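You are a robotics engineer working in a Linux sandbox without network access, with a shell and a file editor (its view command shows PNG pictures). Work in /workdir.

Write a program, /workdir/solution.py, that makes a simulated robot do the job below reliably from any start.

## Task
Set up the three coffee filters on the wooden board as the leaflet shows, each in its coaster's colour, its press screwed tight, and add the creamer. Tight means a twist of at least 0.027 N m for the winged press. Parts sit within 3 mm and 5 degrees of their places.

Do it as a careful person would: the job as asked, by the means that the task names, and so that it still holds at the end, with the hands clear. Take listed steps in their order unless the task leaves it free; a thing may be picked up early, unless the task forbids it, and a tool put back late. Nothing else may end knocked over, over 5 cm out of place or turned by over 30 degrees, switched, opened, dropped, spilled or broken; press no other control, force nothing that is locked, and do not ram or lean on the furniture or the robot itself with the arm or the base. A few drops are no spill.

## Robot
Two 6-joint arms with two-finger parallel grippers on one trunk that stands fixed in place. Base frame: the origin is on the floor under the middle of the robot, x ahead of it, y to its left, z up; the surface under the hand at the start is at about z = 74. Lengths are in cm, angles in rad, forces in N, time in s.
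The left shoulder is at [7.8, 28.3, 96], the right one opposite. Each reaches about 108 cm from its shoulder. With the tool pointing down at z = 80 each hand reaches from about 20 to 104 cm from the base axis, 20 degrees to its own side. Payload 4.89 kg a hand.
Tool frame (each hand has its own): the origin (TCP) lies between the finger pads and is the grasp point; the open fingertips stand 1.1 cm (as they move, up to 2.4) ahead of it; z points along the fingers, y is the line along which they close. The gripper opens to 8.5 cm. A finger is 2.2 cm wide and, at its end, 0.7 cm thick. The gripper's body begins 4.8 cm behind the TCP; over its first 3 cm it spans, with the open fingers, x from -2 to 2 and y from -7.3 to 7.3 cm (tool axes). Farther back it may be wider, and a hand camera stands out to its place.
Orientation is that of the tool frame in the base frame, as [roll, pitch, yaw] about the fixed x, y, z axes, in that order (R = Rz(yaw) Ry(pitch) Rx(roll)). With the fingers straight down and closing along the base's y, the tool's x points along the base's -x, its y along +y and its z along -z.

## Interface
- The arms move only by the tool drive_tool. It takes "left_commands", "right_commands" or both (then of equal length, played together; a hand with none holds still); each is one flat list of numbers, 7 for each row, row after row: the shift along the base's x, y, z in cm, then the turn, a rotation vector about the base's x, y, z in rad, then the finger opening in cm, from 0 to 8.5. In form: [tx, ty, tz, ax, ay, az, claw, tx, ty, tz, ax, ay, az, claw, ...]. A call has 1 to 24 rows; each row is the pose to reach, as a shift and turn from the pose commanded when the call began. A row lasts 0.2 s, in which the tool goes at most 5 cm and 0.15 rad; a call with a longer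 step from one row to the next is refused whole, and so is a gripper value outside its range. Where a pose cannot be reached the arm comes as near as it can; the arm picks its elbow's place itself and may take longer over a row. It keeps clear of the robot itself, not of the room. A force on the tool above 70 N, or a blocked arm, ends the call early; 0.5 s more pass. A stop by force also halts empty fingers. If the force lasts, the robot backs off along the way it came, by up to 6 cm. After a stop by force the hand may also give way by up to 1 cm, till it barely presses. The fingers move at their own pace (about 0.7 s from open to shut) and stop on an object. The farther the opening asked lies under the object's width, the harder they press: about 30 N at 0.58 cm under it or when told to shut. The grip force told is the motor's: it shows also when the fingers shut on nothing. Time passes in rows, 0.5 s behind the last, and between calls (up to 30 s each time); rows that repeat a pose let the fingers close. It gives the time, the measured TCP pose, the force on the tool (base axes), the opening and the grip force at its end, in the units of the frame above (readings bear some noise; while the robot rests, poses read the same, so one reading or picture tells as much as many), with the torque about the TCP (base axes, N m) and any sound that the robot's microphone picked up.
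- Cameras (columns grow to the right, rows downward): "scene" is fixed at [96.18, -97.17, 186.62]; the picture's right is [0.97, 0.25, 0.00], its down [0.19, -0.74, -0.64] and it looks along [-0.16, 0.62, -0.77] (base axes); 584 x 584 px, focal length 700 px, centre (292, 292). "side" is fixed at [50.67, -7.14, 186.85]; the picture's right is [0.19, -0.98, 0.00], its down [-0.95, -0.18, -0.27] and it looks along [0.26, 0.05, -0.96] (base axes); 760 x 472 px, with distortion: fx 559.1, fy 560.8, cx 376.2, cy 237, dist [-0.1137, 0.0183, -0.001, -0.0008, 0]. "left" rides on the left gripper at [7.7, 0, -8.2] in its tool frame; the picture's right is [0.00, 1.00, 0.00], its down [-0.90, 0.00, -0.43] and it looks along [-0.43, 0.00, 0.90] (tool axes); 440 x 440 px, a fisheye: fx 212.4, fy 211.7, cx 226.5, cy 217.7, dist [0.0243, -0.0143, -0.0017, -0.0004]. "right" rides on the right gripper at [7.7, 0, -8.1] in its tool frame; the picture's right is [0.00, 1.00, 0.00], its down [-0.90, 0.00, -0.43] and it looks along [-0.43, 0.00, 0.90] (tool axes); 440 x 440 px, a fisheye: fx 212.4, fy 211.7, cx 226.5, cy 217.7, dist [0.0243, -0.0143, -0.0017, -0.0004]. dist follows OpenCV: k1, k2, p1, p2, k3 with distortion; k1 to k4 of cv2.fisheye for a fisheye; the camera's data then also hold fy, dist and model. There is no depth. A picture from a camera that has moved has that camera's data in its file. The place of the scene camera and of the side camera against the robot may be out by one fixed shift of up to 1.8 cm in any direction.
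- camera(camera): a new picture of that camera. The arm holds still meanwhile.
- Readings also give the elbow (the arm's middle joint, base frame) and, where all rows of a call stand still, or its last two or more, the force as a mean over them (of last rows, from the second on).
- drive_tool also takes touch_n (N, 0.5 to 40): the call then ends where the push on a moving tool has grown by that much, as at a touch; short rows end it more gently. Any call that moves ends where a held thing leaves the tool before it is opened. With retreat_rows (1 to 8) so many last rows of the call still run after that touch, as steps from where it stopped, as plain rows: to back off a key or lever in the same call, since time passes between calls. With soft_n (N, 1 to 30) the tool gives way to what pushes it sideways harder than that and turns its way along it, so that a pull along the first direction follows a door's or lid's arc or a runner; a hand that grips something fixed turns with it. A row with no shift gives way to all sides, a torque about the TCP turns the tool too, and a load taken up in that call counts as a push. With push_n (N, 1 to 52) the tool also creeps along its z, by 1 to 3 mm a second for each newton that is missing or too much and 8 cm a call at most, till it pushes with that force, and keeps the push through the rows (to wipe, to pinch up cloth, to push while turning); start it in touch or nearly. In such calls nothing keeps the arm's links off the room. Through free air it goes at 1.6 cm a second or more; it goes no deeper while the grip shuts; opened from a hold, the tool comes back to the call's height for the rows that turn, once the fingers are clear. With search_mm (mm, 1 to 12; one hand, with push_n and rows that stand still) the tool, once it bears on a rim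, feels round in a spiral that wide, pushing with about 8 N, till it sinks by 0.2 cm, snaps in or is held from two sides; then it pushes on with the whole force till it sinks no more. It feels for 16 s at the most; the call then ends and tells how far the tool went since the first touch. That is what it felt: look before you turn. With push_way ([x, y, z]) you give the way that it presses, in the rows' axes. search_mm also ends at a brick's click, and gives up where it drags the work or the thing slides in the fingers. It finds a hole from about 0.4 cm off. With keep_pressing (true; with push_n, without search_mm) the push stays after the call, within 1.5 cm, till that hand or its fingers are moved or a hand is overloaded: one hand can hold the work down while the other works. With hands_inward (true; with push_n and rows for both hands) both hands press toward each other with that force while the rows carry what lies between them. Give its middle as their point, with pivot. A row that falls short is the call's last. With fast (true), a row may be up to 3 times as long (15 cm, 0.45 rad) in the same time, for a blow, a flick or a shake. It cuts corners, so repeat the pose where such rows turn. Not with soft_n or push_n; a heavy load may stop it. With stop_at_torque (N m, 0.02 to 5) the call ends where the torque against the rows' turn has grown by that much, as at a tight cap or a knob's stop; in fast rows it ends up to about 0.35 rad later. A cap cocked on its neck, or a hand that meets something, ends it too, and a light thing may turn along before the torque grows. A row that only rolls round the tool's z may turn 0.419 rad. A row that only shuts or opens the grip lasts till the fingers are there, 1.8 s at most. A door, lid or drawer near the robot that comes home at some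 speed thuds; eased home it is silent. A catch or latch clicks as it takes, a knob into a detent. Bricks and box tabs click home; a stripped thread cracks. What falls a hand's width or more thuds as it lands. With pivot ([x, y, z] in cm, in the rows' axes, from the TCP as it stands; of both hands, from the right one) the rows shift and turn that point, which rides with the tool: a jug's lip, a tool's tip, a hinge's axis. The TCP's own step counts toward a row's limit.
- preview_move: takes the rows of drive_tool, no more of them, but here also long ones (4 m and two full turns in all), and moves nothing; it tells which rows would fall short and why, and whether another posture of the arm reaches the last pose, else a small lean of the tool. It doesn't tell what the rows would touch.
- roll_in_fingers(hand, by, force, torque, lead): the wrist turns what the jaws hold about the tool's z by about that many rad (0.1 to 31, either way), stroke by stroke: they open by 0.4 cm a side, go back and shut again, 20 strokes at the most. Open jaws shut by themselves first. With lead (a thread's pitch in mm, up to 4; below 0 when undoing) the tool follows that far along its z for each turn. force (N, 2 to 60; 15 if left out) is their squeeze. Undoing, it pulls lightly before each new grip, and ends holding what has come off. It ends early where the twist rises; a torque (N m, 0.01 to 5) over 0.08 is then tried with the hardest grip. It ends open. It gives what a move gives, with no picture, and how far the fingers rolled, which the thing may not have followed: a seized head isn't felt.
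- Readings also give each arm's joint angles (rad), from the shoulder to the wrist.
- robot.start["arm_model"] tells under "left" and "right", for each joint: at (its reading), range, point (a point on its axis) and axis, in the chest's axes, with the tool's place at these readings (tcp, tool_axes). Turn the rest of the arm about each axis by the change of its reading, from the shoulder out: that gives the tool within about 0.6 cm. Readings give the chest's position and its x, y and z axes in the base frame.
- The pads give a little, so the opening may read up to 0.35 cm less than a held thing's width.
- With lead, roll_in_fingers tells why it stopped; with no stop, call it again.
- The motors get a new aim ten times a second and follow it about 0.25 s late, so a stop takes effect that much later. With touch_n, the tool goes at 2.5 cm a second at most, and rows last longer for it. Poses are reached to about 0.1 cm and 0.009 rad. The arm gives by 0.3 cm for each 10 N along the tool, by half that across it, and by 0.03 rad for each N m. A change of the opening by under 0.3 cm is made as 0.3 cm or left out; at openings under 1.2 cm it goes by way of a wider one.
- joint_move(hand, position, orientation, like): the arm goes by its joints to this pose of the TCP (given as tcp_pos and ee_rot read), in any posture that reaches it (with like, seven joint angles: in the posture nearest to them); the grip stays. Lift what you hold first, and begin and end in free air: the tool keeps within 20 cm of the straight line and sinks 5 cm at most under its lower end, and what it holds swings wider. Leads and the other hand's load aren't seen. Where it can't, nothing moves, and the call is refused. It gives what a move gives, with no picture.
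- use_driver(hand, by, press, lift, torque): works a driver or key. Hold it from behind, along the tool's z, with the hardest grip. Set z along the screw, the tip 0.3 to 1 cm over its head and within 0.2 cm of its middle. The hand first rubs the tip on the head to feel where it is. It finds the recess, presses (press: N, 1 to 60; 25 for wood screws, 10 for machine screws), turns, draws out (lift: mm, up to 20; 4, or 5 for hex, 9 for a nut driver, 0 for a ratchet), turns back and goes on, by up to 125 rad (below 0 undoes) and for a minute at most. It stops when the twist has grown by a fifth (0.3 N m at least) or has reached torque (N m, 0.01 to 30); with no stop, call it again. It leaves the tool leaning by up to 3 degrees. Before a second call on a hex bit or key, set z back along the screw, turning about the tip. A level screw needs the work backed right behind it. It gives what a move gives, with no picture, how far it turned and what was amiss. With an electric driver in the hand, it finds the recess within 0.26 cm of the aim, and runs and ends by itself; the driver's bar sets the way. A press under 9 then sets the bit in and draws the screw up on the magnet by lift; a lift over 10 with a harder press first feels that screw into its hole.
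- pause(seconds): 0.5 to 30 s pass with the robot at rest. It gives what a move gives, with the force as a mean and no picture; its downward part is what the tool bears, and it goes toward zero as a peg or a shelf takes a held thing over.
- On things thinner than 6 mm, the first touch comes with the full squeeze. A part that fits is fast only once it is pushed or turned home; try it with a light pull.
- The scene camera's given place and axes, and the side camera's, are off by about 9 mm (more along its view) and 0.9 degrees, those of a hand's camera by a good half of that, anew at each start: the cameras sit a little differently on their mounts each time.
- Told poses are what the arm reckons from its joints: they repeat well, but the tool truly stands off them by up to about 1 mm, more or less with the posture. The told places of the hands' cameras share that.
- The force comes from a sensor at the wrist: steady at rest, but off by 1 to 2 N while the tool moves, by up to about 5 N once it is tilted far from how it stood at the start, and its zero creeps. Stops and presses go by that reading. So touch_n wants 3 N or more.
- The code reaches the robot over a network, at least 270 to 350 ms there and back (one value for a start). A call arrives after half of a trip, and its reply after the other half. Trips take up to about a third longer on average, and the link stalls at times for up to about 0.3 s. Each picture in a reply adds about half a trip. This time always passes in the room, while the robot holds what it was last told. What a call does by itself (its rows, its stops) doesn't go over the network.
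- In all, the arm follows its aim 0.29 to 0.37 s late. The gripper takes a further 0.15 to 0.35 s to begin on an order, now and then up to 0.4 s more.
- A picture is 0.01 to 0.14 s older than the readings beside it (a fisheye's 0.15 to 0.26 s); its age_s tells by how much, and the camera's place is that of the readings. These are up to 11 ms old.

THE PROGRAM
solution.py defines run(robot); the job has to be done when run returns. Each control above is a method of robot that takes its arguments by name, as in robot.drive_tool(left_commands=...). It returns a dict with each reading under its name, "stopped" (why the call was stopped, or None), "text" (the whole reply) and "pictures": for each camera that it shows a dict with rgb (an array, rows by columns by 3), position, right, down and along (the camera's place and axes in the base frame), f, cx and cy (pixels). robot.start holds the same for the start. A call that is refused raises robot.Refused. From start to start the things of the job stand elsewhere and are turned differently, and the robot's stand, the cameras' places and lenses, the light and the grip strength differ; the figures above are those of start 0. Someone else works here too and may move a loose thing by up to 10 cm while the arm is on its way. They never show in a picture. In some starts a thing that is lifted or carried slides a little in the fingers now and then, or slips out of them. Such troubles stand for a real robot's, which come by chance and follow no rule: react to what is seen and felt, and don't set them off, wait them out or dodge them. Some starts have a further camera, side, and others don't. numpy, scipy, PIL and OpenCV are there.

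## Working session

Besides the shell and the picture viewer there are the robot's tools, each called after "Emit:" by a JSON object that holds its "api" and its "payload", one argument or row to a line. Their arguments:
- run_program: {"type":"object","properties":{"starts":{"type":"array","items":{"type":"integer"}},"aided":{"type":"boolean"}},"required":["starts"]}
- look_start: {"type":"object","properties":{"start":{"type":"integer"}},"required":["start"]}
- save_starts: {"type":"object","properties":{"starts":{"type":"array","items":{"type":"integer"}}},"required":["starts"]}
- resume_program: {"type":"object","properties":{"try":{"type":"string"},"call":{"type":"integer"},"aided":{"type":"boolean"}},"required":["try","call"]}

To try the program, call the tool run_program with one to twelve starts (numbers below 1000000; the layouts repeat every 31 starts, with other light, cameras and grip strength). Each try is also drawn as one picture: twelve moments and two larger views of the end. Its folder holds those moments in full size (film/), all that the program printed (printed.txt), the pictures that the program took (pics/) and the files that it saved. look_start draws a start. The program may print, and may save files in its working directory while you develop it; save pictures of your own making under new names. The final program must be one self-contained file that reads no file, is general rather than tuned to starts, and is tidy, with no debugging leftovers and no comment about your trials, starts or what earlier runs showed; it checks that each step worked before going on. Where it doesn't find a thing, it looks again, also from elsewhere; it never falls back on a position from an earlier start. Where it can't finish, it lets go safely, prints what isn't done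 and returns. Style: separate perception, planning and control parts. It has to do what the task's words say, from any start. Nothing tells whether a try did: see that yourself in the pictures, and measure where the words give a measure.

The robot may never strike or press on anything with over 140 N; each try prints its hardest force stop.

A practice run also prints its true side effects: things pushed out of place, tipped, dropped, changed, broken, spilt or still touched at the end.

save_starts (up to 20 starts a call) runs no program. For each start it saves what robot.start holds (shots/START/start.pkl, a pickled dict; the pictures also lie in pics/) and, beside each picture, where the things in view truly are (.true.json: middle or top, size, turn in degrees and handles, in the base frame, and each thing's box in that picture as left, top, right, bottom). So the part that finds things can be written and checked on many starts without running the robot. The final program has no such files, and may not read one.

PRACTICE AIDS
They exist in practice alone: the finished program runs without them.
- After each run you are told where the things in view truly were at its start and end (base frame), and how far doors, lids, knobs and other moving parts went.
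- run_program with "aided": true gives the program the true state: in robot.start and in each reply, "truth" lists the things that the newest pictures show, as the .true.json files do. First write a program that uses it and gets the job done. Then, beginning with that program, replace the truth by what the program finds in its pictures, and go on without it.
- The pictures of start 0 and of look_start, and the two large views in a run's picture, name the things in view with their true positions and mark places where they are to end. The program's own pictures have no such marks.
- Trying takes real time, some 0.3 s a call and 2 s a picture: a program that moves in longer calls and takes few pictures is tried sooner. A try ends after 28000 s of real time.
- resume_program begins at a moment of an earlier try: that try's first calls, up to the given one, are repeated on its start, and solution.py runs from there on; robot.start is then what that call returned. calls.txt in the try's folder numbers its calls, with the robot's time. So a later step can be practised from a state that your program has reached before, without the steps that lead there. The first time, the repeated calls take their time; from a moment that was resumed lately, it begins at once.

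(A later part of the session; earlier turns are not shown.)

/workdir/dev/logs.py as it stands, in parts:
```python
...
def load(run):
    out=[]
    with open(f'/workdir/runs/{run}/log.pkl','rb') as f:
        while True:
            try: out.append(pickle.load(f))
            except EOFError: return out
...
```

```bash
cd /workdir && cat src/s2_planning.py
```

```text
from s0_model import *  # build: drop

# ============================================================================
# Planning
# ============================================================================

HEADINGS = np.arange(0, 360, 15) * DEG
LEANS = np.array([0, 15, -15, 25, -25, 35, -35, 42, -42, 49, -49, 56, -56, 63, -63]) * DEG
ROOMY = 2.0             # a gap from which more room is no better
TIGHT = 0.25            # the least gap that a pose may have
PAD_OVER_TABLE = 0.25
APPROACH = 7.0          # how far from a grip the hand looks, and withdraws to
HOVER = 1.2             # the gap over a rim before a part is lowered into it
CAMERA, CAMERA_AXIS = np.array([7.7, 0.0, -8.15]), np.array([-0.43, 0.0, 0.9])

# A part in the hand: its frame is in the tool frame.
Load = namedtuple("Load", "part frame")
# A way to take a part. A "firm" one is good enough to set the part up with.
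Grip = namedtuple("Grip", "frame width cost firm")
# Where a part goes: the spot, the ways it may lie there, how far it sinks, and the parts that bear it.
Goal = namedtuple("Goal", "spot rests sink bearers")
Transfer = namedtuple("Transfer", "side grip goal cost")


def opening_for(width):
    return min(8.5, width + 2.0)


def backed_off(frames, distance=APPROACH):
    """Tool frames withdrawn between straight up and straight back."""
    frames = np.array(frames)
    frames[..., :3, 3] += distance * unit(Z - frames[..., :3, 2])
    return frames


def over_table(frame, width):
    """The tool frame, raised as far as its pads need to stay off the table, and by how much."""
    pads = np.vstack([piece.centres for opening in (width, opening_for(width))
                      for piece in hand_pieces(opening) if piece.radius == 0])
    rise = max(0.0, TABLE + PAD_OVER_TABLE - carry(frame, pads)[:, 2].min())
    return shift(z=rise) @ frame, rise


def band_grip(kind, lean, band=None):
    """The tool frame, in the part's, that centres the pads on the band where it is gripped."""
    low, high = band or kind.band
    frame = tool_frame(0, 0, 0, 0, lean)
    pad = carry(frame, np.array(list(itertools.product(
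        np.linspace(-1.1, 1.1, 23), [0], fingertip(kind.width) - np.linspace(0, 3.75, 38)))))
    lowest = pad[:, 2].min()
    middle = pad[pad[:, 2] <= lowest + high - low, 0].mean()
    return shift(-middle, 0, low - lowest) @ frame


def upright_grips(part):
    kind = part.kind
    foot = shift(*part.frame[:3, 3]) @ turn(Z * heading(part.frame[:, 0]))
    for lean in LEANS:
        cost = (lean / (40 * DEG)) ** 2 * (2 if kind in (PLATE, LID) else 1) + 0.3 * (lean < 0)
        grip = band_grip(kind, lean)
        over_knobs = band_grip(kind, lean, (4.3, 5.5)) if kind is CUP else None
        for angle in (0, np.pi) if kind is PRESS else HEADINGS:
            if kind is CUP and abs(wrap(angle, np.pi)) > 31 * DEG:
                yield Grip(foot @ turn(Z * angle) @ over_knobs, kind.width, cost + 1.5, True)
            else:
                yield Grip(foot @ turn(Z * angle) @ grip, kind.width, cost, True)


def lying_press_grips(part):
    """By the wing, to set it up; else by the stem, the disc or its two ends, to turn it round."""
    frame = part.frame
    if abs(frame[2, 0]) > 0.9:
        wing = frame if frame[2, 0] < 0 else frame @ turn(Z * np.pi)
        for lean, flip in itertools.product(np.array([42, 48, 54, 60, 64, 75, 88]) * DEG, (0, np.pi)):
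            grip = wing @ band_grip(PRESS, lean) @ turn(Z * flip)
            yield Grip(over_table(grip, PRESS.width)[0], PRESS.width, 0.3 * abs(lean / (54 * DEG) - 1), lean < 65 * DEG)
    level = shift(*frame[:3, 3]) @ turn(Z * heading(frame[:, 2])) @ turn(Y * (tilt_of(frame) - 90 * DEG))
    holds = [(2.6, 0.96, 0, range(-60, 21, 10), (0, 15, -15, 28, -28), 0.5, 0.6),
             (0.1, 4.3, 0, range(10, 61, 10), (0, 15, -15), 0.4, 2.0),
             (2.6, 5.2, 90, range(-60, 61, 10), (0,), 1.2, 2.0)]
    for along, width, across, leans, rolls, slack, cost in holds:
        for lean, roll, flip in itertools.product(leans, rolls, (0, np.pi)):
            grip = (level @ shift(x=along) @ tool_frame(0, 0, 0, across * DEG, lean * DEG, roll * DEG)
                    @ shift(z=1.0 - fingertip(width)) @ turn(Z * flip))
            grip, rise = over_table(grip, width)
            if rise <= slack:
                yield Grip(grip, width, cost + (roll / 20) ** 2 + (lean / 60) ** 2, False)


def grips_for(part):
    if part.upright:
        return list(upright_grips(part))
    return list(lying_press_grips(part)) if part.kind is PRESS else []


def densify(poses, step=1.5, angle=0.08):
    pieces = [poses[:1]]
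    for a, b in zip(poses, poses[1:]):
        count = max(np.linalg.norm(b[:3] - a[:3]) / step, np.linalg.norm(b[3:] - a[3:]) / angle)
        pieces.append(np.linspace(a, b, int(count) + 2)[1:])
    return np.vstack(pieces)


def travel(a, b):
    """How long the way between poses is, in cm, a turn counted as the hand's time for it."""
    change = b - a
    return np.maximum(np.linalg.norm(change[..., :3], axis=-1), 30 * np.linalg.norm(change[..., 3:], axis=-1))


def crowding(gaps):
    return (np.maximum(ROOMY - gaps, 0) / ROOMY) ** 2


def body_spheres(side, frames, width):
    """Centres (per frame) and radii of the spheres of a hand and its arm; which are fingers; joint margins."""
    pieces = hand_pieces(width)
    counts = [len(piece.centres) for piece in pieces]
    margin, _, arm = ARMS[side].solve(frames)
    centres = np.concatenate([carry(frames, np.vstack([piece.centres for piece in pieces])), arm], axis=1)
    radii = np.append(np.repeat([piece.radius for piece in pieces], counts), Arm.RADII)
    fingers = np.append(np.repeat([piece.finger for piece in pieces], counts), np.zeros(len(Arm.RADII), bool))
    return centres, radii, fingers, margin


class Planner:
    """Chooses hands, grips, viewpoints and ways that keep clear of everything known."""

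    def __init__(self, world):
        self.world = world
        self.surveyed = False
        self.random = np.random.default_rng(0)

    def park(self, side):
        sign = ARMS[side].sign
        return tool_frame(42, 25 * sign, 103, 0)

    def fixed_gaps(self, centres):
        """Distances of points from the walls, the railing and the leaflet."""
        world = self.world
        local = carry(inverse(world.board), centres)
        x, y, z = np.moveaxis(local, -1, 0)
        wall = np.where(x > TABLE_SPAN[0][0] - 15, TABLE_SPAN[1][1] - 1.0 - y, np.inf)
        railing = np.maximum(y - RAILING_Y - 1.0, z - RAILING_TOP - 1.0)
        leaflet, spare = (world.leaflet, 0.5) if world.leaflet is not None else (world.board @ shift(x=25), 6.0)
        x, y, z = np.moveaxis(carry(inverse(leaflet), centres), -1, 0)
        face = (z - 1.0) * np.sin(LEAFLET_LEAN) - x * np.cos(LEAFLET_LEAN)
        beyond = np.maximum([np.maximum(face, -1.0 - x), np.abs(y) - LEAFLET_WIDTH / 2,
                             z - 1.0 - LEAFLET_LENGTH * np.cos(LEAFLET_LEAN)], 0)
        sheet = np.linalg.norm(beyond, axis=0) - spare
        return np.min([wall, railing, sheet, TABLE_SPAN[0][1] - 1.0 - local[..., 0]], axis=0)

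    def floor_gaps(self, centres):
        """Distances of points from the table, and from the board with its coasters."""
        local = carry(inverse(self.world.board), centres)
        low, high = np.transpose(BOARD_SPAN)
        outside = np.linalg.norm(np.maximum(np.maximum(low - local[..., :2], local[..., :2] - high), 0), axis=-1)
        height = local[..., 2] - (0.0 if self.surveyed else GLASS.height + 1.0)
        return height, np.hypot(outside, np.maximum(local[..., 2] - BOARD_HEIGHT - COASTER_HEIGHT, 0))

    def gaps(self, side, frames, width, load=None, touch=None, other=None, slack=0.0):
        """The least gap of arm, hand and load at each tool frame; negative where it cannot go.

        touch: for poses in contact, the parts that fingers and load may meet; they may then
        come down to the table too. other: the other hand's frame, if it is not parked.
        """
        centres, radii, near, margin = body_spheres(side, frames, width)
        result = np.full(len(frames), -10.0)
        usable = margin >= -slack
        if not usable.any():
            return result
        frames, centres = frames[usable], centres[usable]
        hand_end = len(radii) - len(Arm.RADII)
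        own = self.between(centres[:, hand_end - 5:hand_end], radii[hand_end - 5:hand_end],
                           centres[:, hand_end:hand_end + Arm.WRIST], Arm.RADII[:Arm.WRIST])
        opposite = SIDES[1 - SIDES.index(side)]
        their, their_radii = body_spheres(opposite, (self.park(opposite) if other is None else other)[None], 8.5)[:2]
        large, their_large = radii > 0.8, their_radii > 0.8
        mutual = self.between(centres[:, large], radii[large], their[:, their_large], their_radii[their_large]) - 3.0
        if load is not None:
            points = carry(frames @ load.frame, load.part.kind.corners[::2])
            centres = np.concatenate([centres, points], axis=1)
            radii = np.append(radii, np.zeros(points.shape[1]))
            near = np.append(near, np.ones(points.shape[1], bool))
        table, board = self.floor_gaps(centres)
        if touch is not None:
            table[:, near] = np.where(table[:, near] - radii[near] > -0.2, np.inf, -1.0)
            board[:, len(their_radii):] = np.inf
        gap = np.min([self.fixed_gaps(centres), table, board], axis=0) - radii
        for part in self.world.parts:
            if load is not None and part is load.part:
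                continue
            close = np.abs(centres - part.middle).max(-1) < radii + 8.5
            if touch is not None and part in touch:
                close &= ~near
            points, sizes = centres[close], np.broadcast_to(radii, close.shape)[close]
            for x, y, radius, bottom, top in part.cylinders() if len(points) else ():
                out = np.hypot(points[:, 0] - x, points[:, 1] - y) - radius
                up = np.maximum(points[:, 2] - top, bottom - points[:, 2])
                distance = np.hypot(np.maximum(out, 0), np.maximum(up, 0)) + np.minimum(np.maximum(out, up), 0)
                gap[close] = np.minimum(gap[close], distance - sizes)
        result[usable] = np.min([gap.min(1), own, mutual], axis=0)
        return result

    @staticmethod
    def between(centres, radii, others, other_radii):
        distance = np.linalg.norm(centres[:, :, None] - others[:, None], axis=-1)
        return (distance - radii[:, None] - other_radii).min((1, 2))

    def stroke_costs(self, side, starts, ends, width, load=None, touch=None):
        """How crowded and stretched straight moves without a turn are; infinite where they cannot be made."""
        least = np.full(len(starts), np.inf)
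        for share in (0.0, 1.0, 0.33, 0.67):
            open_ = least > TIGHT
            if open_.any():
                frames = starts[open_] + share * (ends[open_] - starts[open_])
                least[open_] = np.minimum(least[open_], self.gaps(side, frames, width, load, touch))
        margin = np.minimum(ARMS[side].solve(starts)[0], ARMS[side].solve(ends)[0])
        return np.where(least > TIGHT, 5 * crowding(least) + np.maximum(1 - margin / 0.25, 0), np.inf)

    def route(self, side, start, goal, width, load=None, other=None):
        """Poses to pass through from one tool frame to another in free air, or None."""
        a, b = ARMS[side].poses(np.array([start, goal]))
        least = min(TIGHT, self.gaps(side, start[None], width, load, other=other, slack=0.1)[0] - 0.1)
        up = np.eye(6)[2]
        rises = (0, 3, 7, 12, 18)
        ways = [np.array([a, a + first * up, b + last * up, b]) for first in rises for last in rises]
        best, best_cost = None, np.inf
        for _ in range(4):
            for way in sorted(ways, key=lambda way: travel(way[:-1], way[1:]).sum()):
                length = travel(way[:-1], way[1:]).sum()
                if length >= best_cost:
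                    break
                gaps = self.gaps(side, tool_frames(densify(way)), width, load, other=other, slack=0.07)
                cost = length + 25 * crowding(gaps).sum()
                if gaps.min() >= max(least, -3.0) and cost < best_cost:
                    best, best_cost = way, cost
            if best is not None:
                return best
            ways = [self.detour(side, a, b) for _ in range(25)]
        return None

    def detour(self, side, a, b):
        """A way with a random bend towards the free air in front of the robot."""
        via = a + self.random.uniform() * (b - a)
        via[:3] += self.random.uniform(0, 1) * (np.array([58, 12 * ARMS[side].sign, 102]) - via[:3])
        via[:3] += self.random.normal(0, 5, 3)
        first, last = self.random.choice([0, 3, 7, 12], 2)
        return np.array([a, a + first * np.eye(6)[2], via, b + last * np.eye(6)[2], b])

    def viewpoints(self, side, point, distance, start, slant=0.0, direction=None):
        """Tool frames whose camera has the point in clear view from that far, the best first.

        slant: the wished angle of the view from the vertical; direction: its wished heading.
        """
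        sight = np.array([-np.sin(14 * DEG), 0, np.cos(14 * DEG)])
        frames = tool_frames(np.array([(0, 0, 0, angle, lean, 0) for angle in HEADINGS
                                       for lean in np.arange(-50, 51, 10) * DEG]))
        frames[:, :3, 3] = point - carry(frames, (CAMERA + distance * sight)[None])[:, 0]
        looks = frames[:, :3, :3] @ sight
        poses = ARMS[side].poses(frames)
        cost = (np.abs(np.arccos(-looks[:, 2]) - slant) / (15 * DEG)
                + travel(ARMS[side].poses(start[None]), poses) / 40)
        if direction is not None:
            cost += np.abs(wrap(poses[:, 3] - direction)) / (15 * DEG)
        gaps = self.gaps(side, frames, 8.5)
        cost = np.where(gaps > 1.5, cost + 3 * crowding(gaps / 2), np.inf)
        return [(cost[i], frames[i]) for i in np.argsort(cost) if np.isfinite(cost[i])]

    def placings(self, side, load, width, goal, start):
        """Costs and tool frames for putting a held part down at a goal, the best first."""
        frames = goal.spot @ np.array(goal.rests) @ inverse(load.frame)
        cost = (self.stroke_costs(side, frames, shift(z=goal.sink + HOVER) @ frames, width, load, goal.bearers)
                + self.stroke_costs(side, frames, backed_off(frames), opening_for(width), None,
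                                    (*goal.bearers, load.part)))
        poses = ARMS[side].poses(frames)
        cost += travel(ARMS[side].poses(start[None]), poses) / 80 + (poses[:, 4] / (80 * DEG)) ** 2
        return [(cost[i], frames[i]) for i in np.argsort(cost) if np.isfinite(cost[i])]

    def pickings(self, side, part, grips):
        """Costs of taking a part with each of the grips, the best first."""
        options = []
        for width in {grip.width for grip in grips}:
            alike = [grip for grip in grips if grip.width == width]
            frames = np.array([grip.frame for grip in alike])
            cost = self.stroke_costs(side, frames, backed_off(frames), opening_for(width), None, (part,))
            fit = np.isfinite(cost)
            if fit.any():
                cost[fit] += self.stroke_costs(side, frames[fit], shift(z=3.0) @ frames[fit], width, None, (part,))
            twist = np.abs(ARMS[side].poses(frames)[:, 3]) / 5
            options += [(c + t + grip.cost, grip) for c, t, grip in zip(cost, twist, alike) if np.isfinite(c)]
        return sorted(options, key=lambda option: option[0])

    def transfer(self, part, goals, busy=None, firm=True):
        """The best hand and grip for taking a part to one of the goals, or None.

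        busy: the hand that is out already, and so a little better to use.
        """
        grips = [grip for grip in grips_for(part) if grip.firm or not firm]
        options = sorted(((cost + 0.4 * (side != busy), side, grip) for side in SIDES
                          for cost, grip in self.pickings(side, part, grips)), key=lambda option: option[0])
        found = []
        for cost, side, grip in options[:80]:
            if found and cost + 0.5 > min(transfer.cost for transfer, _ in found):
                break
            load = Load(part, inverse(grip.frame) @ part.frame)
            for goal in goals:
                found += [(Transfer(side, grip, goal, cost + more), frame)
                          for more, frame in self.placings(side, load, grip.width, goal, grip.frame)[:1]]
        for transfer, frame in sorted(found, key=lambda entry: entry[0].cost)[:4]:
            side, grip = transfer.side, transfer.grip
            load = Load(part, inverse(grip.frame) @ part.frame)
            hover = shift(z=transfer.goal.sink + HOVER) @ frame
            if self.route(side, shift(z=3.0) @ grip.frame, hover, grip.width, load) is not None:
                return transfer
        return None

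    def free_spots(self, part):
        """Clear places on the table in front of the board, nearest to the part first."""
        spots = []
        for x, y in itertools.product((-20, -14), range(-36, 31, 6)):
            spot = self.world.board @ shift(x, y)
            room = min((np.linalg.norm(other.middle[:2] - spot[:2, 3]) - other.kind.radius
                        for other in self.world.parts if other is not part), default=99.0)
            if room > part.kind.radius + 3.0:
                spots.append((np.linalg.norm(spot[:2, 3] - part.middle[:2]) + abs(y) - 3 * min(room, 12), spot))
        return [spot for _, spot in sorted(spots, key=lambda entry: entry[0])]

    def sight_of(self, side, hover, width, load, rim):
        """A tool frame near the hover from which the camera sees a rim past the held part."""
        offsets = np.vstack([circle(radius, up, 12) for radius in (4, 6.5, 9) for up in (1.5, 4, 7)])
        frames = np.array([shift(*offset) @ hover for offset in offsets])
        pieces = hand_pieces(width)[:-3]
        held = carry(load.frame, load.part.kind.corners[::2])
        centres = np.vstack([piece.centres for piece in pieces] + [held, (held + held.mean(0)) / 2])
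        radii = np.concatenate([np.full(len(piece.centres), piece.radius) for piece in pieces] + [np.zeros(2 * len(held))])
        reach = np.linalg.norm(centres - CAMERA, axis=1)
        rays = carry(inverse(frames), rim) - CAMERA
        hidden = (unit(rays) @ unit(centres - CAMERA).T > np.sqrt(1 - ((radii + 0.8) / reach) ** 2)).any(-1)
        seen = (~hidden & (unit(rays) @ CAMERA_AXIS > np.cos(47 * DEG))).mean(1)
        way = carry(frames, CAMERA[None])[:, 0] - rim.mean(0)
        slant = np.arccos(unit(way)[:, 2])
        gaps = self.gaps(side, frames, width, load)
        cost = (8 * (1 - seen) + (slant / (40 * DEG)) ** 2 + np.linalg.norm(way, axis=1) / 10
                + np.linalg.norm(offsets, axis=1) / 10 + 3 * crowding(gaps))
        return frames[np.where(gaps > 0.6, cost, np.inf).argmin()] if gaps.max() > 0.6 else hover

    def staging(self, part, busy):
        """A transfer to a free spot in front, from where the part is easier to set up; or None."""
        ways = [all_round(UPRIGHT)] if part.upright or abs(part.frame[2, 0]) < 0.9 else []
        if not part.upright:
            rest = turn(-Z * heading(part.frame[:, 2])) @ rest_of(part)
            ways.append([turn(Z * angle * DEG) @ rest for angle in range(135, 226, 15)])
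        for rests, spots in itertools.product(ways, (slice(0, 3), slice(3, 9))):
            transfer = self.transfer(part, [Goal(spot, rests, 0.0, ()) for spot in self.free_spots(part)[spots]], busy, False)
            if transfer:
                return transfer
        return None

    def screwing(self, top, bearers, busy):
        """The hand that can turn farthest about the vertical over a point, and the headings that it may have."""
        options = []
        for side in SIDES:
            poses = ARMS[side].poses(np.array([tool_frame(*top, angle) for angle in np.arange(0, 360, 5) * DEG]))
            poses = poses[np.argsort(poses[:, 3])]
            frames = tool_frames(poses)
            cost = self.stroke_costs(side, frames, shift(z=3.0) @ frames, 2.0, None, bearers)
            for usable, run in itertools.groupby(range(len(poses)), key=lambda index: np.isfinite(cost[index])):
                run = list(run)
                span = poses[run[0], 3], poses[run[-1], 3]
                if usable and span[1] - span[0] > 200 * DEG:
                    options.append((np.median(cost[run]) - (span[1] - span[0]) + 0.2 * (side != busy), side, span))
        return min(options)[1:] if options else None
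```

```bash
cd /workdir && cat src/s3_control.py src/s9_debug.py dev/logs.py
```

```text
from s2_planning import *  # build: drop

# ============================================================================
# Control
# ============================================================================

ROW_SHIFT, ROW_TURN, MOST_ROWS = 4.5, 0.13, 23


class Slipped(Trouble):
    """The fingers no longer hold the part."""


class Rig:
    """The robot's hands and hand cameras, with a check after every move."""

    def __init__(self, robot):
        self.robot, self.state = robot, robot.start
        self.opening = {side: min(8.5, self.width(side)) for side in SIDES}
        self.held = dict.fromkeys(SIDES)

    def frame(self, side):
        frame = shift(*self.state[f"{side}_tcp_pos"])
        frame[:3, :3] = Rotation.from_euler("xyz", self.state[f"{side}_ee_rot"]).as_matrix()
        return frame

    def width(self, side):
        return self.state[f"{side}_grip_width"]

    def force(self, side):
        return np.array(self.state[f"{side}_force"])

    def twist(self, side):
        return self.state[f"{side}_torque"][2]

    def photograph(self, side):
        return self.robot.camera(camera=side)["pictures"][side]

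    def drive(self, side, frames, **options):
        """One call through the tool frames. Tells whether it ended at a touch or a twist asked for."""
        start = self.frame(side)
        frames = np.array(frames)
        rows = np.column_stack([frames[:, :3, 3] - start[:3, 3],
                                Rotation.from_matrix(frames[:, :3, :3] @ start[:3, :3].T).as_rotvec(),
                                np.full(len(frames), self.opening[side])])
        try:
            self.state = self.robot.drive_tool(**{f"{side}_commands": rows.ravel().tolist()}, **options)
        except self.robot.Refused as refusal:
            raise Trouble(f"a move was refused: {refusal}") from refusal
        stopped = self.state["stopped"] or ""
        if self.held[side] is not None and ("left the tool" in stopped or not self.holds(side)):
            self.held[side] = None
            raise Slipped("it slipped out of the fingers")
        if stopped and "as was asked" not in stopped:
            raise Trouble(stopped)
        return bool(stopped)

    def holds(self, side):
        return self.state[f"{side}_grip_force"] > 8 and self.width(side) > self.opening[side] + 0.25

    def follow(self, side, poses, pace=1.0):
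        """Goes through the poses in free air, easing in and out of each leg."""
        calls = [[]]
        for a, b in zip(poses, poses[1:]):
            steps = max(np.linalg.norm(b[:3] - a[:3]) / ROW_SHIFT, np.linalg.norm(b[3:] - a[3:]) / ROW_TURN) / pace
            if steps < 0.01:
                continue
            legs = np.linspace(a, b, int(steps / (MOST_ROWS - 4)) + 2)
            count = int(steps / (len(legs) - 1)) + 3
            speeds = np.minimum(np.minimum(np.arange(count), np.arange(count)[::-1]) * 0.4 + 0.35, 1)
            while speeds.max() / speeds.sum() * steps / (len(legs) - 1) > 1:
                speeds = np.insert(speeds, count // 2, 1.0)
            for first, last in zip(legs, legs[1:]):
                if len(calls[-1]) + len(speeds) > MOST_ROWS:
                    calls.append([])
                calls[-1] += list(first + np.cumsum(speeds)[:, None] / speeds.sum() * (last - first))
        for rows in filter(None, calls):
            self.drive(side, tool_frames(np.array(rows + rows[-1:])))
            error = inverse(tool_frames(rows[-1])[0]) @ self.frame(side)
            if np.linalg.norm(error[:3, 3]) > 0.8 or Rotation.from_matrix(error[:3, :3]).magnitude() > 4 * DEG:
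                raise Trouble("the arm fell short of a pose")

    def shift_to(self, side, goal, pace=0.6):
        """A straight move in free air."""
        self.follow(side, ARMS[side].poses(np.array([self.frame(side), goal])), pace)

    def feel_to(self, side, goal, step=0.45, touch=4.0):
        """A slow straight move that ends at a touch. Tells whether it did."""
        a, b = ARMS[side].poses(np.array([self.frame(side), goal]))
        rows = densify(np.array([a, b]), step, 0.03)[1:]
        for first in range(0, len(rows), MOST_ROWS):
            if self.drive(side, tool_frames(rows[first:first + MOST_ROWS]), touch_n=touch):
                return True
        return False

    def open_to(self, side, opening):
        self.held[side] = None
        if abs(opening - self.opening[side]) > 0.01:
            self.opening[side] = opening
            self.drive(side, [self.frame(side)])

    def close_on(self, side, width):
        """Shuts the fingers on something that thick, or raises."""
        self.open_to(side, max(0.0, width - 0.8))
        if not self.holds(side) or abs(self.width(side) - width) > 0.5:
            found = self.width(side)
            self.open_to(side, opening_for(max(width, found)))
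            raise Trouble(f"the fingers shut to {found:.1f} cm, not to {width:.1f} cm")
        self.held[side] = width

    def spin(self, side, angle, rise=0.0, **options):
        """Turns the upright tool about its axis; with a rise, over what lies between the open fingers."""
        start = self.frame(side)
        turns = [start @ turn(-Z * share) for share in np.linspace(0, angle, int(abs(angle) / 0.36) + 2)[1:]]
        if rise:
            up = shift(z=rise)
            turns = [up @ start] * 2 + [up @ frame for frame in turns + turns[-1:]] + turns[-1:] * 2
        self.drive(side, turns, **options)
from s4_job import *  # build: drop
import pickle as _pickle, time as _time
_run, _look, _photo = run, Job.look, Rig.photograph
_LOG = []


def _photograph(self, side):
    reply = self.robot.camera(camera=side)
    self.last_truth = reply.get("truth")
    self.last_data = reply["pictures"][side]
    return self.last_data


def _logged_look(self, side):
    picture = _look(self, side)
    record = dict(side=side, data=dict(self.rig.last_data), truth=self.rig.last_truth, mount=self.mounts[side],
                  frames={s: self.rig.frame(s) for s in SIDES}, widths={s: self.rig.width(s) for s in SIDES},
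                  board=self.world.board, time=self.rig.state["time_s"], index=len(_LOG),
                  parts=[(p.kind.name, p.colour, p.frame, p.placed) for p in self.world.parts], leaflet=self.world.leaflet,
                  load=None if self.loads[side] is None else (self.loads[side].part.kind.name, self.loads[side].frame))
    _LOG.append(None)
    with open("log.pkl", "ab") as f:
        _pickle.dump(record, f)
    return picture


Rig.photograph, Job.look = _photograph, _logged_look


def run(robot):
    _run(robot)
    print("cpu", round(_time.process_time(), 1))
import sys,pickle; sys.path[:0]=['/workdir/src','/workdir/tmp','/workdir/dev']
from s4_job import *
np.set_printoptions(precision=2,suppress=True,linewidth=200)
def load(run):
    out=[]
    with open(f'/workdir/runs/{run}/log.pkl','rb') as f:
        while True:
            try: out.append(pickle.load(f))
            except EOFError: return out
def world_of(r):
    w=World(); w.board=r['board']; w.leaflet=r['leaflet']; w.colours=COLOURS
    K={k.name:k for k in RESTS}
    for n,c,f,pl in r['parts']: w.parts.append(Part(K[n],c,f)); w.parts[-1].placed=pl
    return w
def pic(r,mount=None):
    pieces=[]
    for hand in SIDES:
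        frame=r['frames'][hand]; own=hand_pieces(r['widths'][hand])
        pieces+=[(carry(frame,p.centres),p.radius) for p in (own[:-3] if hand==r['side'] else own)]
        pieces+=[(c[None],q+.5) for c,q in zip(ARMS[hand].solve(frame[None])[2][0],Arm.RADII)]
    p=Picture(r['data'],pieces,r['mount'] if mount is None else mount,world_of(r)); p.rec=r; return p
def grid(ims,n,f='/workdir/tmp/a.png'):
    ims=list(ims)+[ims[0]*0]*(-len(ims)%n); cv2.imwrite(f,np.ascontiguousarray(np.vstack([np.hstack(ims[i:i+n]) for i in range(0,len(ims),n)])[:,:,::-1]))
def bright(rgb): return (255*(rgb/255)**.7).astype(np.uint8)
def outline(im,mask,col):
    cs,_=cv2.findContours(mask.astype(np.uint8),cv2.RETR_LIST,cv2.CHAIN_APPROX_NONE); cv2.drawContours(im,cs,-1,col,1); return im

def draw_part(im,p,part,col=(0,255,0),k=1,o=(0,0)):
    pts,_=part.kind.outline((inverse(part.frame)@p.frame)[:3,3])
    for q in (p.project(carry(part.frame,pts))-o+.5)*k-.5:
        x,y=int(round(q[0])),int(round(q[1]))
        if 0<=x<im.shape[1] and 0<=y<im.shape[0]: im[y,x]=col
    return im
def crop(p,parts,size=300,pad=14,cols=((0,255,0),(255,0,255),(255,255,0))):
    uv=np.vstack([p.project(carry(q.frame,q.kind.corners)) for q in parts]); c=(uv.max(0)+uv.min(0))/2; h=(uv.max(0)-uv.min(0)).max()/2+pad; k=size/2/h; o=c-h
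    im=cv2.warpAffine(bright(p.rgb),np.array([[k,0,(.5-o[0])*k-.5],[0,k,(.5-o[1])*k-.5]]),(size,size),flags=cv2.INTER_CUBIC)
    for q,col in zip(parts,cols): draw_part(im,p,q,col,k,o)
    return im
```

```bash
cd /workdir && cat src/s4_job.py
```

```text
from s1_perception import *  # build: drop
from s3_control import *  # build: drop

# ============================================================================
# The job
# ============================================================================

# Views of the coasters that show how a hand camera sits: slant, and heading from the arm's own.
CALIBRATION_VIEWS = ((0, 0), (0, 75), (35, 30), (35, -35), (0, -75))
# Points of the table, from the middle coaster, that each hand looks at to find the parts.
SURVEY_POINTS = {"left": ((-12, 16), (-8, 40), (18, 40), (14, 14)),
                 "right": ((14, -14), (22, -42), (-8, -45), (-12, -18))}
STACK = (GLASS, PLATE, CUP, PRESS, LID)
TRIES = 5
THREAD_START = 11.1     # the height of a press's foot over the table once the thread has it
WING_OPENING = 1.8


class Moved(Trouble):
    """A part is not where the plan had it."""


class Job:
    def __init__(self, robot):
        self.rig, self.world = Rig(robot), World()
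        self.planner = Planner(self.world)
        self.mounts = {side: np.eye(4) for side in SIDES}
        self.loads = dict.fromkeys(SIDES)
        self.busy = None
        self.stacks = {colour: [] for colour in (*COLOURS, "grey")}
        self.tight = set()

    # ---- moving and looking ------------------------------------------------

    def use(self, side):
        """Makes this hand the one that works; the other one leaves the table."""
        other = SIDES[1 - SIDES.index(side)]
        if np.linalg.norm((self.rig.frame(other) - self.planner.park(other))[:3]) > 1.0:
            self.go(other, self.planner.park(other))
        self.busy = side

    def go(self, side, goal):
        load = self.loads[side]
        way = self.planner.route(side, self.rig.frame(side), goal, max(self.rig.width(side), self.rig.opening[side]),
                                 load, self.rig.frame(SIDES[1 - SIDES.index(side)]))
        if way is None:
            raise Trouble("there is no clear way")
        self.rig.follow(side, way, 1.0 if load is None else 0.7)

    def look(self, side):
        pieces = []
        for hand in SIDES:
            frame, load = self.rig.frame(hand), self.loads[hand]
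            own = hand_pieces(self.rig.width(hand))
            pieces += [(carry(frame, piece.centres), piece.radius) for piece in (own[:-3] if hand == side else own)]
            arm = ARMS[hand].solve(frame[None])[2][0]
            pieces += [(centre[None], radius + 0.5) for centre, radius in zip(arm, Arm.RADII)]
            if load is not None:
                load.part.frame = frame @ load.frame
        return Picture(self.rig.photograph(side), pieces, self.mounts[side], self.world)

    def look_at(self, side, point, distance, slant=0.0, direction=None):
        self.use(side)
        for _, frame in self.planner.viewpoints(side, point, distance, self.rig.frame(side), slant, direction)[:1]:
            self.go(side, frame)
            self.rig.open_to(side, 8.5)
            return self.look(side)
        raise Trouble("there is no place to look from")

    # ---- getting to know the table -----------------------------------------

    def find_board(self):
        for side in SIDES:
            start = self.rig.frame(side)
            self.rig.shift_to(side, tool_frame(min(start[0, 3], 60), np.clip(start[1, 3], -25, 25), 103), 1.0)
        self.rig.shift_to("left", self.planner.park("left"), 1.0)
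        for x, y, angle in ((70, -5, 0), (68, -5, 40), (74, -15, 0), (62, 5, 20)):
            self.rig.shift_to("right", tool_frame(x, y, 100, angle * DEG), 1.0)
            found = find_coasters(self.look("right"))
            if found:
                self.world.board, self.world.colours = found
                return
        raise Trouble("the board with its coasters is not to be seen")

    def survey(self, side, distance=34, slant=0.0):
        return [self.look_at(side, (self.world.board @ shift(*point))[:3, 3], distance, slant)
                for point in SURVEY_POINTS[side]]

    def get_bearings(self):
        """Finds the board, how the hand cameras sit, the leaflet and the parts."""
        world = self.world
        self.find_board()
        row = carry(world.board, np.array([[0, -3.5, BOARD_HEIGHT + COASTER_HEIGHT]]))[0]
        rings, views = {}, {}
        for side in SIDES[::-1]:
            own = -25 * ARMS[side].sign
            rings[side] = [self.look_at(side, row, 24, slant * DEG, (own + angle) * DEG)
                           for slant, angle in CALIBRATION_VIEWS]
            views[side] = rings[side] + self.survey(side)
        world.board, self.mounts, support = calibrate(rings, world.board)
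        if support < 0.45:
            raise Trouble("the coasters do not show where the cameras sit")

        def interpreted():
            for side in SIDES:
                for picture in views[side]:
                    picture.interpret(self.mounts[side], world)
            return views["left"] + views["right"]

        world.leaflet = find_leaflet(interpreted(), world.board)
        world.parts += find_parts(interpreted(), world, ALL_PARTS)
        self.search()

    def missing(self):
        wanted = list(ALL_PARTS)
        for part in self.world.parts:
            wanted.remove((part.kind, part.colour))
        return wanted

    def search(self, near=None):
        """Looks for the parts that are missing: near a point first, then all over the table."""
        self.planner.surveyed = False
        pictures = []
        if near is not None and self.missing():
            for slant in (0, 30):
                pictures.append(self.look_at(self.busy, np.append(near[:2], TABLE), 32, slant * DEG))
            self.world.parts += find_parts(pictures, self.world, self.missing())
        for (distance, slant), side in itertools.product(((34, 0), (28, 30)), sorted(SIDES, key=lambda side: side != self.busy)):
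            if self.missing():
                pictures += self.survey(side, distance, slant * DEG)
                self.world.parts += find_parts(pictures, self.world, self.missing())
        self.planner.surveyed = True

    def notice_changes(self, picture):
        """Drops the loose parts that the picture no longer shows at their places, and finds them anew."""
        world = self.world
        held = [load.part for load in self.loads.values() if load]
        gone = [part for part in world.parts
                if not part.placed and part not in held and part.frame[2, 3] < TABLE + 3 and is_gone(picture, part, world.parts)]
        for part in gone:
            print(f"the {part} is no longer where it was")
            world.parts.remove(part)
        if gone:
            world.parts += find_parts([picture], world, [(part.kind, part.colour) for part in gone])
        return gone

    # ---- taking and putting ------------------------------------------------

    def pick(self, part, side, grip):
        rig, world = self.rig, self.world
        self.use(side)
        if rig.opening[side] < opening_for(grip.width):
            rig.open_to(side, opening_for(grip.width))
        self.go(side, backed_off(grip.frame))
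        picture = self.look(side)
        gone = self.notice_changes(picture)
        if gone:
            self.search(gone[0].middle)
            raise Moved("the table has changed")
        target = self.regrip(picture, part, grip.frame, 1.0)
        rig.open_to(side, opening_for(grip.width))
        rig.shift_to(side, backed_off(target, 5.0))
        try:
            if rig.feel_to(side, target):
                raise Trouble(f"the fingers touched something on their way to the {part}")
            target = self.regrip(self.look(side), part, target, 0.4)
            if np.linalg.norm((target - rig.frame(side))[:3, 3]) > 0.12:
                rig.feel_to(side, target, 0.1)
            rig.close_on(side, grip.width)
        except Trouble:
            rig.shift_to(side, backed_off(rig.frame(side)))
            raise
        tool = rig.frame(side)
        held = inverse(tool) @ part.frame
        gripped = held @ shift(z=np.mean(part.kind.band) if grip.firm else part.kind.height / 2)
        self.loads[side] = Load(part, shift(y=-gripped[1, 3]) @ held)
        rig.shift_to(side, shift(z=3.0) @ tool, 0.3)

    def regrip(self, picture, part, tool, limit):
        """The tool frame of a grip, moved with the part to where the picture shows it."""
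        before, frame = part.frame, find_again(picture, part, self.world.parts)
        if frame is None:
            self.world.parts.remove(part)
            raise Moved(f"the {part} is not where it was")
        part.frame = frame
        change = frame @ inverse(before)
        turned = abs(wrap(heading(change[:, 0]), np.pi)) if part.kind in (CUP, PRESS) else 0.0
        if np.linalg.norm(frame[:3, 3] - before[:3, 3]) > limit or turned > 20 * DEG:
            raise Moved(f"the {part} has moved")
        return change @ tool if part.kind is PRESS else shift(*(frame - before)[:3, 3]) @ tool

    def measure_load(self, side, picture):
        load, tool = self.loads[side], self.rig.frame(side)
        frame, fit = fit_in_hand(picture, tool, load.part, self.world.parts)
        if fit.support > 0.25:
            load.part.frame = frame
            self.loads[side] = Load(load.part, inverse(tool) @ frame)

    def placing(self, side, goal):
        options = self.planner.placings(side, self.loads[side], self.rig.width(side), goal, self.rig.frame(side))
        if not options:
            raise Trouble("the hand cannot reach the place as it holds the part")
        return options[0][1]

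    def bring(self, side, goal, bearer=None):
        """Lowers the held part onto the goal until it bears. Returns how much too high it stands."""
        rig, up = self.rig, shift(z=goal.sink + HOVER)
        tool = self.placing(side, goal)
        rest = inverse(goal.spot) @ tool @ self.loads[side].frame
        if bearer is not None:
            rim = carry(bearer.frame, circle(2.6, bearer.kind.height, 16))
            self.go(side, self.planner.sight_of(side, up @ tool, rig.width(side), self.loads[side], rim))
            picture = self.look(side)
            self.measure_load(side, picture)
            frame, fit = fit_on_stack(picture, bearer, self.world.parts)
            if fit.support < 0.25:
                raise Trouble(f"the {bearer} is not to be seen at its place")
            bearer.frame = shift(*(frame - bearer.frame)[:2, 3]) @ bearer.frame
            goal = goal._replace(spot=shift(*(frame - goal.spot)[:2, 3]) @ goal.spot)
        place = goal.spot @ rest
        self.go(side, up @ place @ inverse(self.loads[side].frame))
        for offset in np.vstack([np.zeros(3), circle(0.13, 0, 6)[[0, 3, 1, 4, 2, 5]]]):
            self.measure_load(side, self.look(side))
            tool = shift(*offset) @ place @ inverse(self.loads[side].frame)
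            rig.shift_to(side, shift(z=goal.sink + 0.6) @ tool, 0.3)
            if not rig.feel_to(side, shift(z=-0.9) @ tool, 0.25, 3.0):
                raise Trouble("nothing bore the part where it should stand")
            excess = rig.frame(side)[2, 3] - tool[2, 3]
            if excess < 0.35 or bearer is None:
                return place
            rig.shift_to(side, up @ tool, 0.3)
        raise Trouble("the part does not go into its place")

    def release(self, side):
        load = self.loads[side]
        load.part.frame = self.rig.frame(side) @ load.frame
        self.loads[side] = None
        self.rig.open_to(side, min(8.5, self.rig.width(side) + 1.4))
        self.rig.shift_to(side, backed_off(self.rig.frame(side), APPROACH - 1), 0.4)

    def put_aside(self, side, goal):
        part = self.loads[side].part
        place = self.bring(side, goal)
        self.release(side)
        part.frame = place

    # ---- the steps ---------------------------------------------------------

    def goal_for(self, kind, colour):
        return Goal(self.world.coaster(colour) @ shift(z=kind.seat), all_round(UPRIGHT), kind.sink, tuple(self.stacks[colour]))

    def fetch(self, kind, colour):
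        """Gets a part for the step into a hand, moving it or its neighbours first if need be. Returns the hand."""
        planner, goal = self.planner, self.goal_for(kind, colour)
        for _ in range(8):
            self.search()
            parts = [part for part in self.world.parts
                     if part.kind is kind and not part.placed and part.colour in (colour, "grey")]
            if not parts:
                raise Trouble("no such part is to be seen")
            direct = [(transfer.cost, index, transfer) for index, part in enumerate(parts)
                      if (transfer := planner.transfer(part, [goal], self.busy))]
            try:
                if direct:
                    _, index, transfer = min(direct)
                    self.pick(parts[index], transfer.side, transfer.grip)
                    return transfer.side
                self.make_room(parts)
            except Moved as change:
                print(change)
        raise Trouble("the part could not be brought within reach")

    def make_room(self, parts):
        """Moves one of the parts to a free spot or, if none can be taken, its nearest neighbour."""
        neighbours = sorted((other for other in self.world.parts if not other.placed and other not in parts),
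                            key=lambda other: min(np.linalg.norm(other.middle - part.middle) for part in parts))
        for part in parts + neighbours[:3]:
            transfer = self.planner.staging(part, self.busy)
            if transfer:
                self.pick(part, transfer.side, transfer.grip)
                self.put_aside(transfer.side, transfer.goal)
                return
        raise Trouble("no hand can take the part")

    def set_up(self, kind, colour):
        stack = self.stacks[colour]
        side = self.fetch(kind, colour)
        part = self.loads[side].part
        coaster = Part(SMALL_COASTER if kind is CREAMER else COASTER, colour,
                       self.world.coaster(colour) @ shift(z=BOARD_HEIGHT))
        bearer = stack[min(len(stack), 3) - 1] if stack else coaster
        place = self.bring(side, self.goal_for(kind, colour), bearer)
        self.release(side)
        part.frame, part.placed = place, True
        stack.append(part)
        picture = self.look(side)
        if kind is not PRESS:
            frame, fit = fit_on_stack(picture, part, self.world.parts, loose=True)
            print("CHECK", part, (frame - place)[:3, 3].round(2), round(tilt_of(frame) / DEG, 1), round(fit.support, 2))

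    def tighten(self, colour):
        rig, stack = self.rig, self.stacks[colour]
        cup, press = stack[2:4]
        height = TABLE + THREAD_START + 4.15 + fingertip(PRESS.width)
        choice = self.planner.screwing(np.append(cup.frame[:2, 3], height), stack, self.busy)
        if choice is None:
            raise Trouble("no hand can turn the press")
        side, (low, high) = choice
        self.use(side)
        wing = heading(press.frame[:, 0])
        angle = high - (high - wing) % np.pi
        self.go(side, tool_frame(*cup.frame[:2, 3], height + 3.0, angle))
        rig.open_to(side, WING_OPENING)
        picture = self.look(side)
        frame, fit = fit_on_stack(picture, cup, [])
        cup.frame = shift(*(frame - cup.frame)[:2, 3]) @ cup.frame
        press.frame = shift(*cup.frame[:2, 3], TABLE + THREAD_START) @ turn(Z * wing)
        frame, fit = fit_in_cup(picture, press, cup)
        print("PRESS", (frame - press.frame)[:3, 3].round(2), round(tilt_of(frame) / DEG, 1),
              round(wrap(heading(frame[:, 0]) - wing, np.pi) / DEG), round(fit.support, 2))
        angle = high - (high - heading(frame[:, 0])) % np.pi
        rig.shift_to(side, tool_frame(*cup.frame[:2, 3], height + 2.0, angle))
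        if rig.feel_to(side, tool_frame(*cup.frame[:2, 3], height, angle), 0.25):
            rig.shift_to(side, shift(z=3.0) @ rig.frame(side))
            raise Trouble("the fingers did not get round the wing")
        rig.close_on(side, PRESS.width)

        def screw(amount, push):
            nonlocal angle
            while amount > 0.01:
                if angle - amount < low and angle + np.pi <= high:
                    rig.open_to(side, WING_OPENING)
                    rig.spin(side, np.pi, 1.8)
                    rig.close_on(side, PRESS.width)
                    angle += np.pi
                stroke = min(amount, angle - low, 170 * DEG)
                rig.spin(side, -stroke, push_n=push)
                angle, amount = angle - stroke, amount - stroke

        def knobs():
            cup.frame = turned_to_knobs([self.look(side)], cup)
            return heading(cup.frame[:, 0])

        screw(4 * np.pi, 5)
        followed, before = 0.0, knobs()
        for _ in range(16):
            screw(np.pi / 2, 20)
            after = knobs()
            moved = wrap(before - after - np.pi / 4, np.pi) + np.pi / 4
            print("SCREW", round(moved / DEG), rig.twist(side), rig.frame(side)[:3, 3], rig.force(side))
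            followed, before = followed + moved if moved > 30 * DEG else 0.0, after
            if followed > 110 * DEG:
                break
        else:
            raise Trouble("the press does not get tight")
        error = (before - heading(self.world.board[:, 1])) % np.pi
        if 3 * DEG < error < 177 * DEG:
            screw(error, 20)
        print("KNOBS", round(knobs() / DEG))
        rig.open_to(side, WING_OPENING)
        rig.shift_to(side, shift(z=3.5) @ rig.frame(side), 0.4)
        press.frame = shift(*cup.frame[:2, 3], TABLE + THREAD_START - 0.35) @ turn(Z * angle)
        self.tight.add(colour)

    def steps(self):
        """The steps that are still to do and that can be done now, in the leaflet's order."""
        colours, todo = self.world.colours, []
        for level, kind in enumerate(STACK):
            for colour in colours:
                if kind is GLASS and colour == colours[-1] and not self.stacks["grey"]:
                    todo.append(("the creamer", self.set_up, (CREAMER, "grey")))
                if len(self.stacks[colour]) == level and (kind is not LID or colour in self.tight):
                    todo.append((f"the {kind.name} of the {colour} filter", self.set_up, (kind, colour)))
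                if kind is PRESS and len(self.stacks[colour]) == level + 1 and colour not in self.tight:
                    todo.append((f"screwing the {colour} filter's press tight", self.tighten, (colour,)))
        return todo

    def recover(self):
        """After a trouble: empty hands, clear of everything."""
        for side in SIDES:
            load = self.loads[side]
            if load is not None and self.rig.held[side] is None:
                self.loads[side] = None
                self.world.parts.remove(load.part)
                self.search(self.rig.frame(side)[:3, 3])
            elif load is not None:
                self.rig.shift_to(side, shift(z=1.5) @ self.rig.frame(side), 0.3)
                rest = UPRIGHT if tilt_of(self.rig.frame(side) @ load.frame) < 45 * DEG else PRESS_ON_EDGE
                self.put_aside(side, Goal(self.planner.free_spots(load.part)[0], all_round(rest), 0.0, ()))

    def do(self):
        self.get_bearings()
        failures = {}
        while todo := [step for step in self.steps() if failures.get(step[0], 0) < TRIES]:
            name, action, arguments = todo[0]
            try:
                action(*arguments)
                print("done:", name)
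            except Trouble as trouble:
                print(f"trouble with {name}: {trouble}")
                failures[name] = failures.get(name, 0) + 1
                self.recover()
        for side in SIDES:
            self.use(side)
        for name, _, _ in self.steps():
            print("NOT DONE:", name)


def run(robot):
    Job(robot).do()
```

```bash
cd /workdir && cat dev/plan_test.py | head -60; cat dev/prep.py; python3 -c "
import json
t=json.load(open('shots/1/pics/000_scene.true.json'))
print(json.dumps(t)[:2500])"; ls shots/1 shots/1/pics; ls runs
```

```text
import sys,time,pickle; sys.path[:0]=['/workdir/src','/workdir/tmp']
from s2_planning import *
from stats import truth
np.set_printoptions(precision=1,suppress=True,linewidth=200)
KIND={'glass':GLASS,'plate':PLATE,'cup':CUP,'lid':LID,'creamer':CREAMER,'press':PRESS}
def parts_of(T):
    out=[]
    for t in T:
        w=t['name'].split(); k=KIND.get(w[-1])
        if k is None: continue
        f=shift(*t['centre'][:2],TABLE)@turn(Z*t['yaw']*DEG)
        if k is PRESS and t['tilt']>45: f=f@PRESS_ON_EDGE
        out.append(Part(k,w[0] if w[0] in COLOURS else 'grey',f))
    return out
from logs import *
from stats import truth
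from plan_test import parts_of
import os
def survey(run):
    L=load(run)[:19]; P=[pic(r,np.eye(4)) for r in L]
    f=f'/workdir/tmp/cal_{run}.pkl'
    if not os.path.exists(f): pickle.dump(calibrate({'right':P[1:6],'left':P[10:15]},L[1]['board']),open(f,'wb'))
    board,mounts,_=pickle.load(open(f,'rb'))
    w=World(); w.board=board; w.colours=COLOURS
    for p in P: p.interpret(mounts[p.rec['side']],w)
    w.leaflet=find_leaflet(P,board)
    for p in P: p.interpret(mounts[p.rec['side']],w)
    os.chdir('/workdir')
    return P,w,parts_of(truth(int(run.split('start')[1])%31))

def compare(F,T):
    out=[]; worst=0
    for t in T:
        c=[f for f in F if f.kind is t.kind and f.colour==t.colour]
        if not c: out.append(f'MISSING {t}'); continue
        f=min(c,key=lambda f:np.linalg.norm(f.middle-t.middle)); d=f.middle[:2]-t.middle[:2]; e=''
        a=0
        if t.kind is CUP: a=wrap(heading(f.frame[:,0])-heading(t.frame[:,0]),np.pi)/DEG
        if t.kind is PRESS: a=wrap(heading(f.frame[:,2])-heading(t.frame[:,2]))/DEG; e=' tilt %.0f'%(tilt_of(f.frame)/DEG) if abs(tilt_of(f.frame)-tilt_of(t.frame))>.05 else ''
        worst=max(worst,np.linalg.norm(d))
        if np.linalg.norm(d)>.3 or abs(a)>6 or e: out.append(f'{t} {t.middle[:2]} off {d} {a:.0f}{e}')
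    return out,round(worst,2)
{"time_s": 0.0, "things": [{"name": "short glass", "centre": [92.8, 38.2, 77.8], "size": [5.7, 5.7, 7.5], "yaw": -86.0, "tilt": 0, "foot_top_z": [74.0, 81.5], "box": [308, 192, 329, 227]}, {"name": "red drip plate", "centre": [87.5, -7.4, 74.9], "size": [8.2, 8.2, 1.9], "yaw": 0.0, "tilt": 0, "foot_top_z": [74.0, 75.9], "box": [349, 320, 389, 348]}, {"name": "red brewing cup", "centre": [96.4, -42.4, 76.7], "size": [7.0, 5.1, 5.5], "yaw": 68.0, "tilt": 0, "foot_top_z": [74.0, 79.5], "box": [495, 437, 540, 486]}, {"name": "red phin lid", "centre": [55.4, 16.1, 75.9], "size": [5.8, 5.8, 3.9], "yaw": 134.0, "tilt": 0, "foot_top_z": [74.0, 77.9], "box": [180, 280, 206, 304]}, {"name": "short glass", "centre": [79.2, 20.6, 77.8], "size": [5.7, 5.7, 7.5], "yaw": 167.0, "tilt": 0, "foot_top_z": [74.0, 81.5], "box": [281, 233, 302, 272]}, {"name": "gold drip plate", "centre": [86.8, -21.3, 74.9], "size": [8.2, 8.2, 1.9], "yaw": 150.0, "tilt": 0, "foot_top_z": [74.0, 75.9], "box": [375, 367, 420, 402]}, {"name": "gold brewing cup", "centre": [76.0, -40.2, 76.7], "size": [7.0, 5.1, 5.5], "yaw": 2.0, "tilt": 0, "foot_top_z": [74.0, 79.5], "box": [369, 459, 415, 510]}, {"name": "gold phin lid", "centre": [60.4, -17.0, 75.9], "size": [5.8, 5.8, 3.9], "yaw": 60.0, "tilt": 0, "foot_top_z": [74.0, 77.9], "box": [235, 384, 268, 415]}, {"name": "short glass", "centre": [81.7, 32.9, 77.8], "size": [5.7, 5.7, 7.5], "yaw": 150.0, "tilt": 0, "foot_top_z": [74.0, 81.5], "box": [274, 209, 296, 241]}, {"name": "blue drip plate", "centre": [87.5, 4.2, 74.9], "size": [8.2, 8.2, 1.9], "yaw": -84.0, "tilt": 0, "foot_top_z": [74.0, 75.9], "box": [329, 287, 366, 311]}, {"name": "blue brewing cup", "centre": [95.3, -33.9, 76.7], "size": [7.0, 5.1, 5.5], "yaw": -176.0, "tilt":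 0, "foot_top_z": [74.0, 79.5], "box": [460, 397, 500, 442]}, {"name": "blue phin lid", "centre": [107.6, 20.8, 75.9], "size": [5.8, 5.8, 3.9], "yaw": -74.0, "tilt": 0, "foot_top_z": [74.0, 77.9]}, {"name": "china creamer", "centre": [68.2, 35.3, 76.5], "size": [4.6, 4.5, 5.0], "yaw": -36.0, "tilt": 0, "foot_top_z": [74.0, 79.0], "box": [221, 220, 240, 246]}, {"name": "winged press", "centre": [63.2, -28.8, 75.6], "size": [4.3, 4.3, 5.2], "yaw": -2.0, "tilt": 102, "foot_top_z": [73.0, 78.2], "box": [267, 435, 303, 463]}, {"name": "winged press", "centre": [81.4, -32.4, 75.6], "size": [4.3, 4.3, 5.2], "yaw": 113.0, "tilt": 102, "foot_top_z": [73.0, 78.2], "box": [386, 425, 420, 458]}, {"name": "winged press", "centre"
shots/1:
pics
start.pkl

shots/1/pics:
000_left.json
000_left.png
000_left.true.json
000_right.json
000_right.png
000_right.true.json
000_scene.json
000_scene.png
000_scene.true.json
000_side.json
000_side.png
000_side.true.json
003_start2
004_start0
005_start0
006_start9
007_start9
008_start9
009_start9
010_start9
011_start9
012_start9
013_start1
013_start2
013_start3
013_start4
013_start5
013_start6
013_start7
013_start8
```

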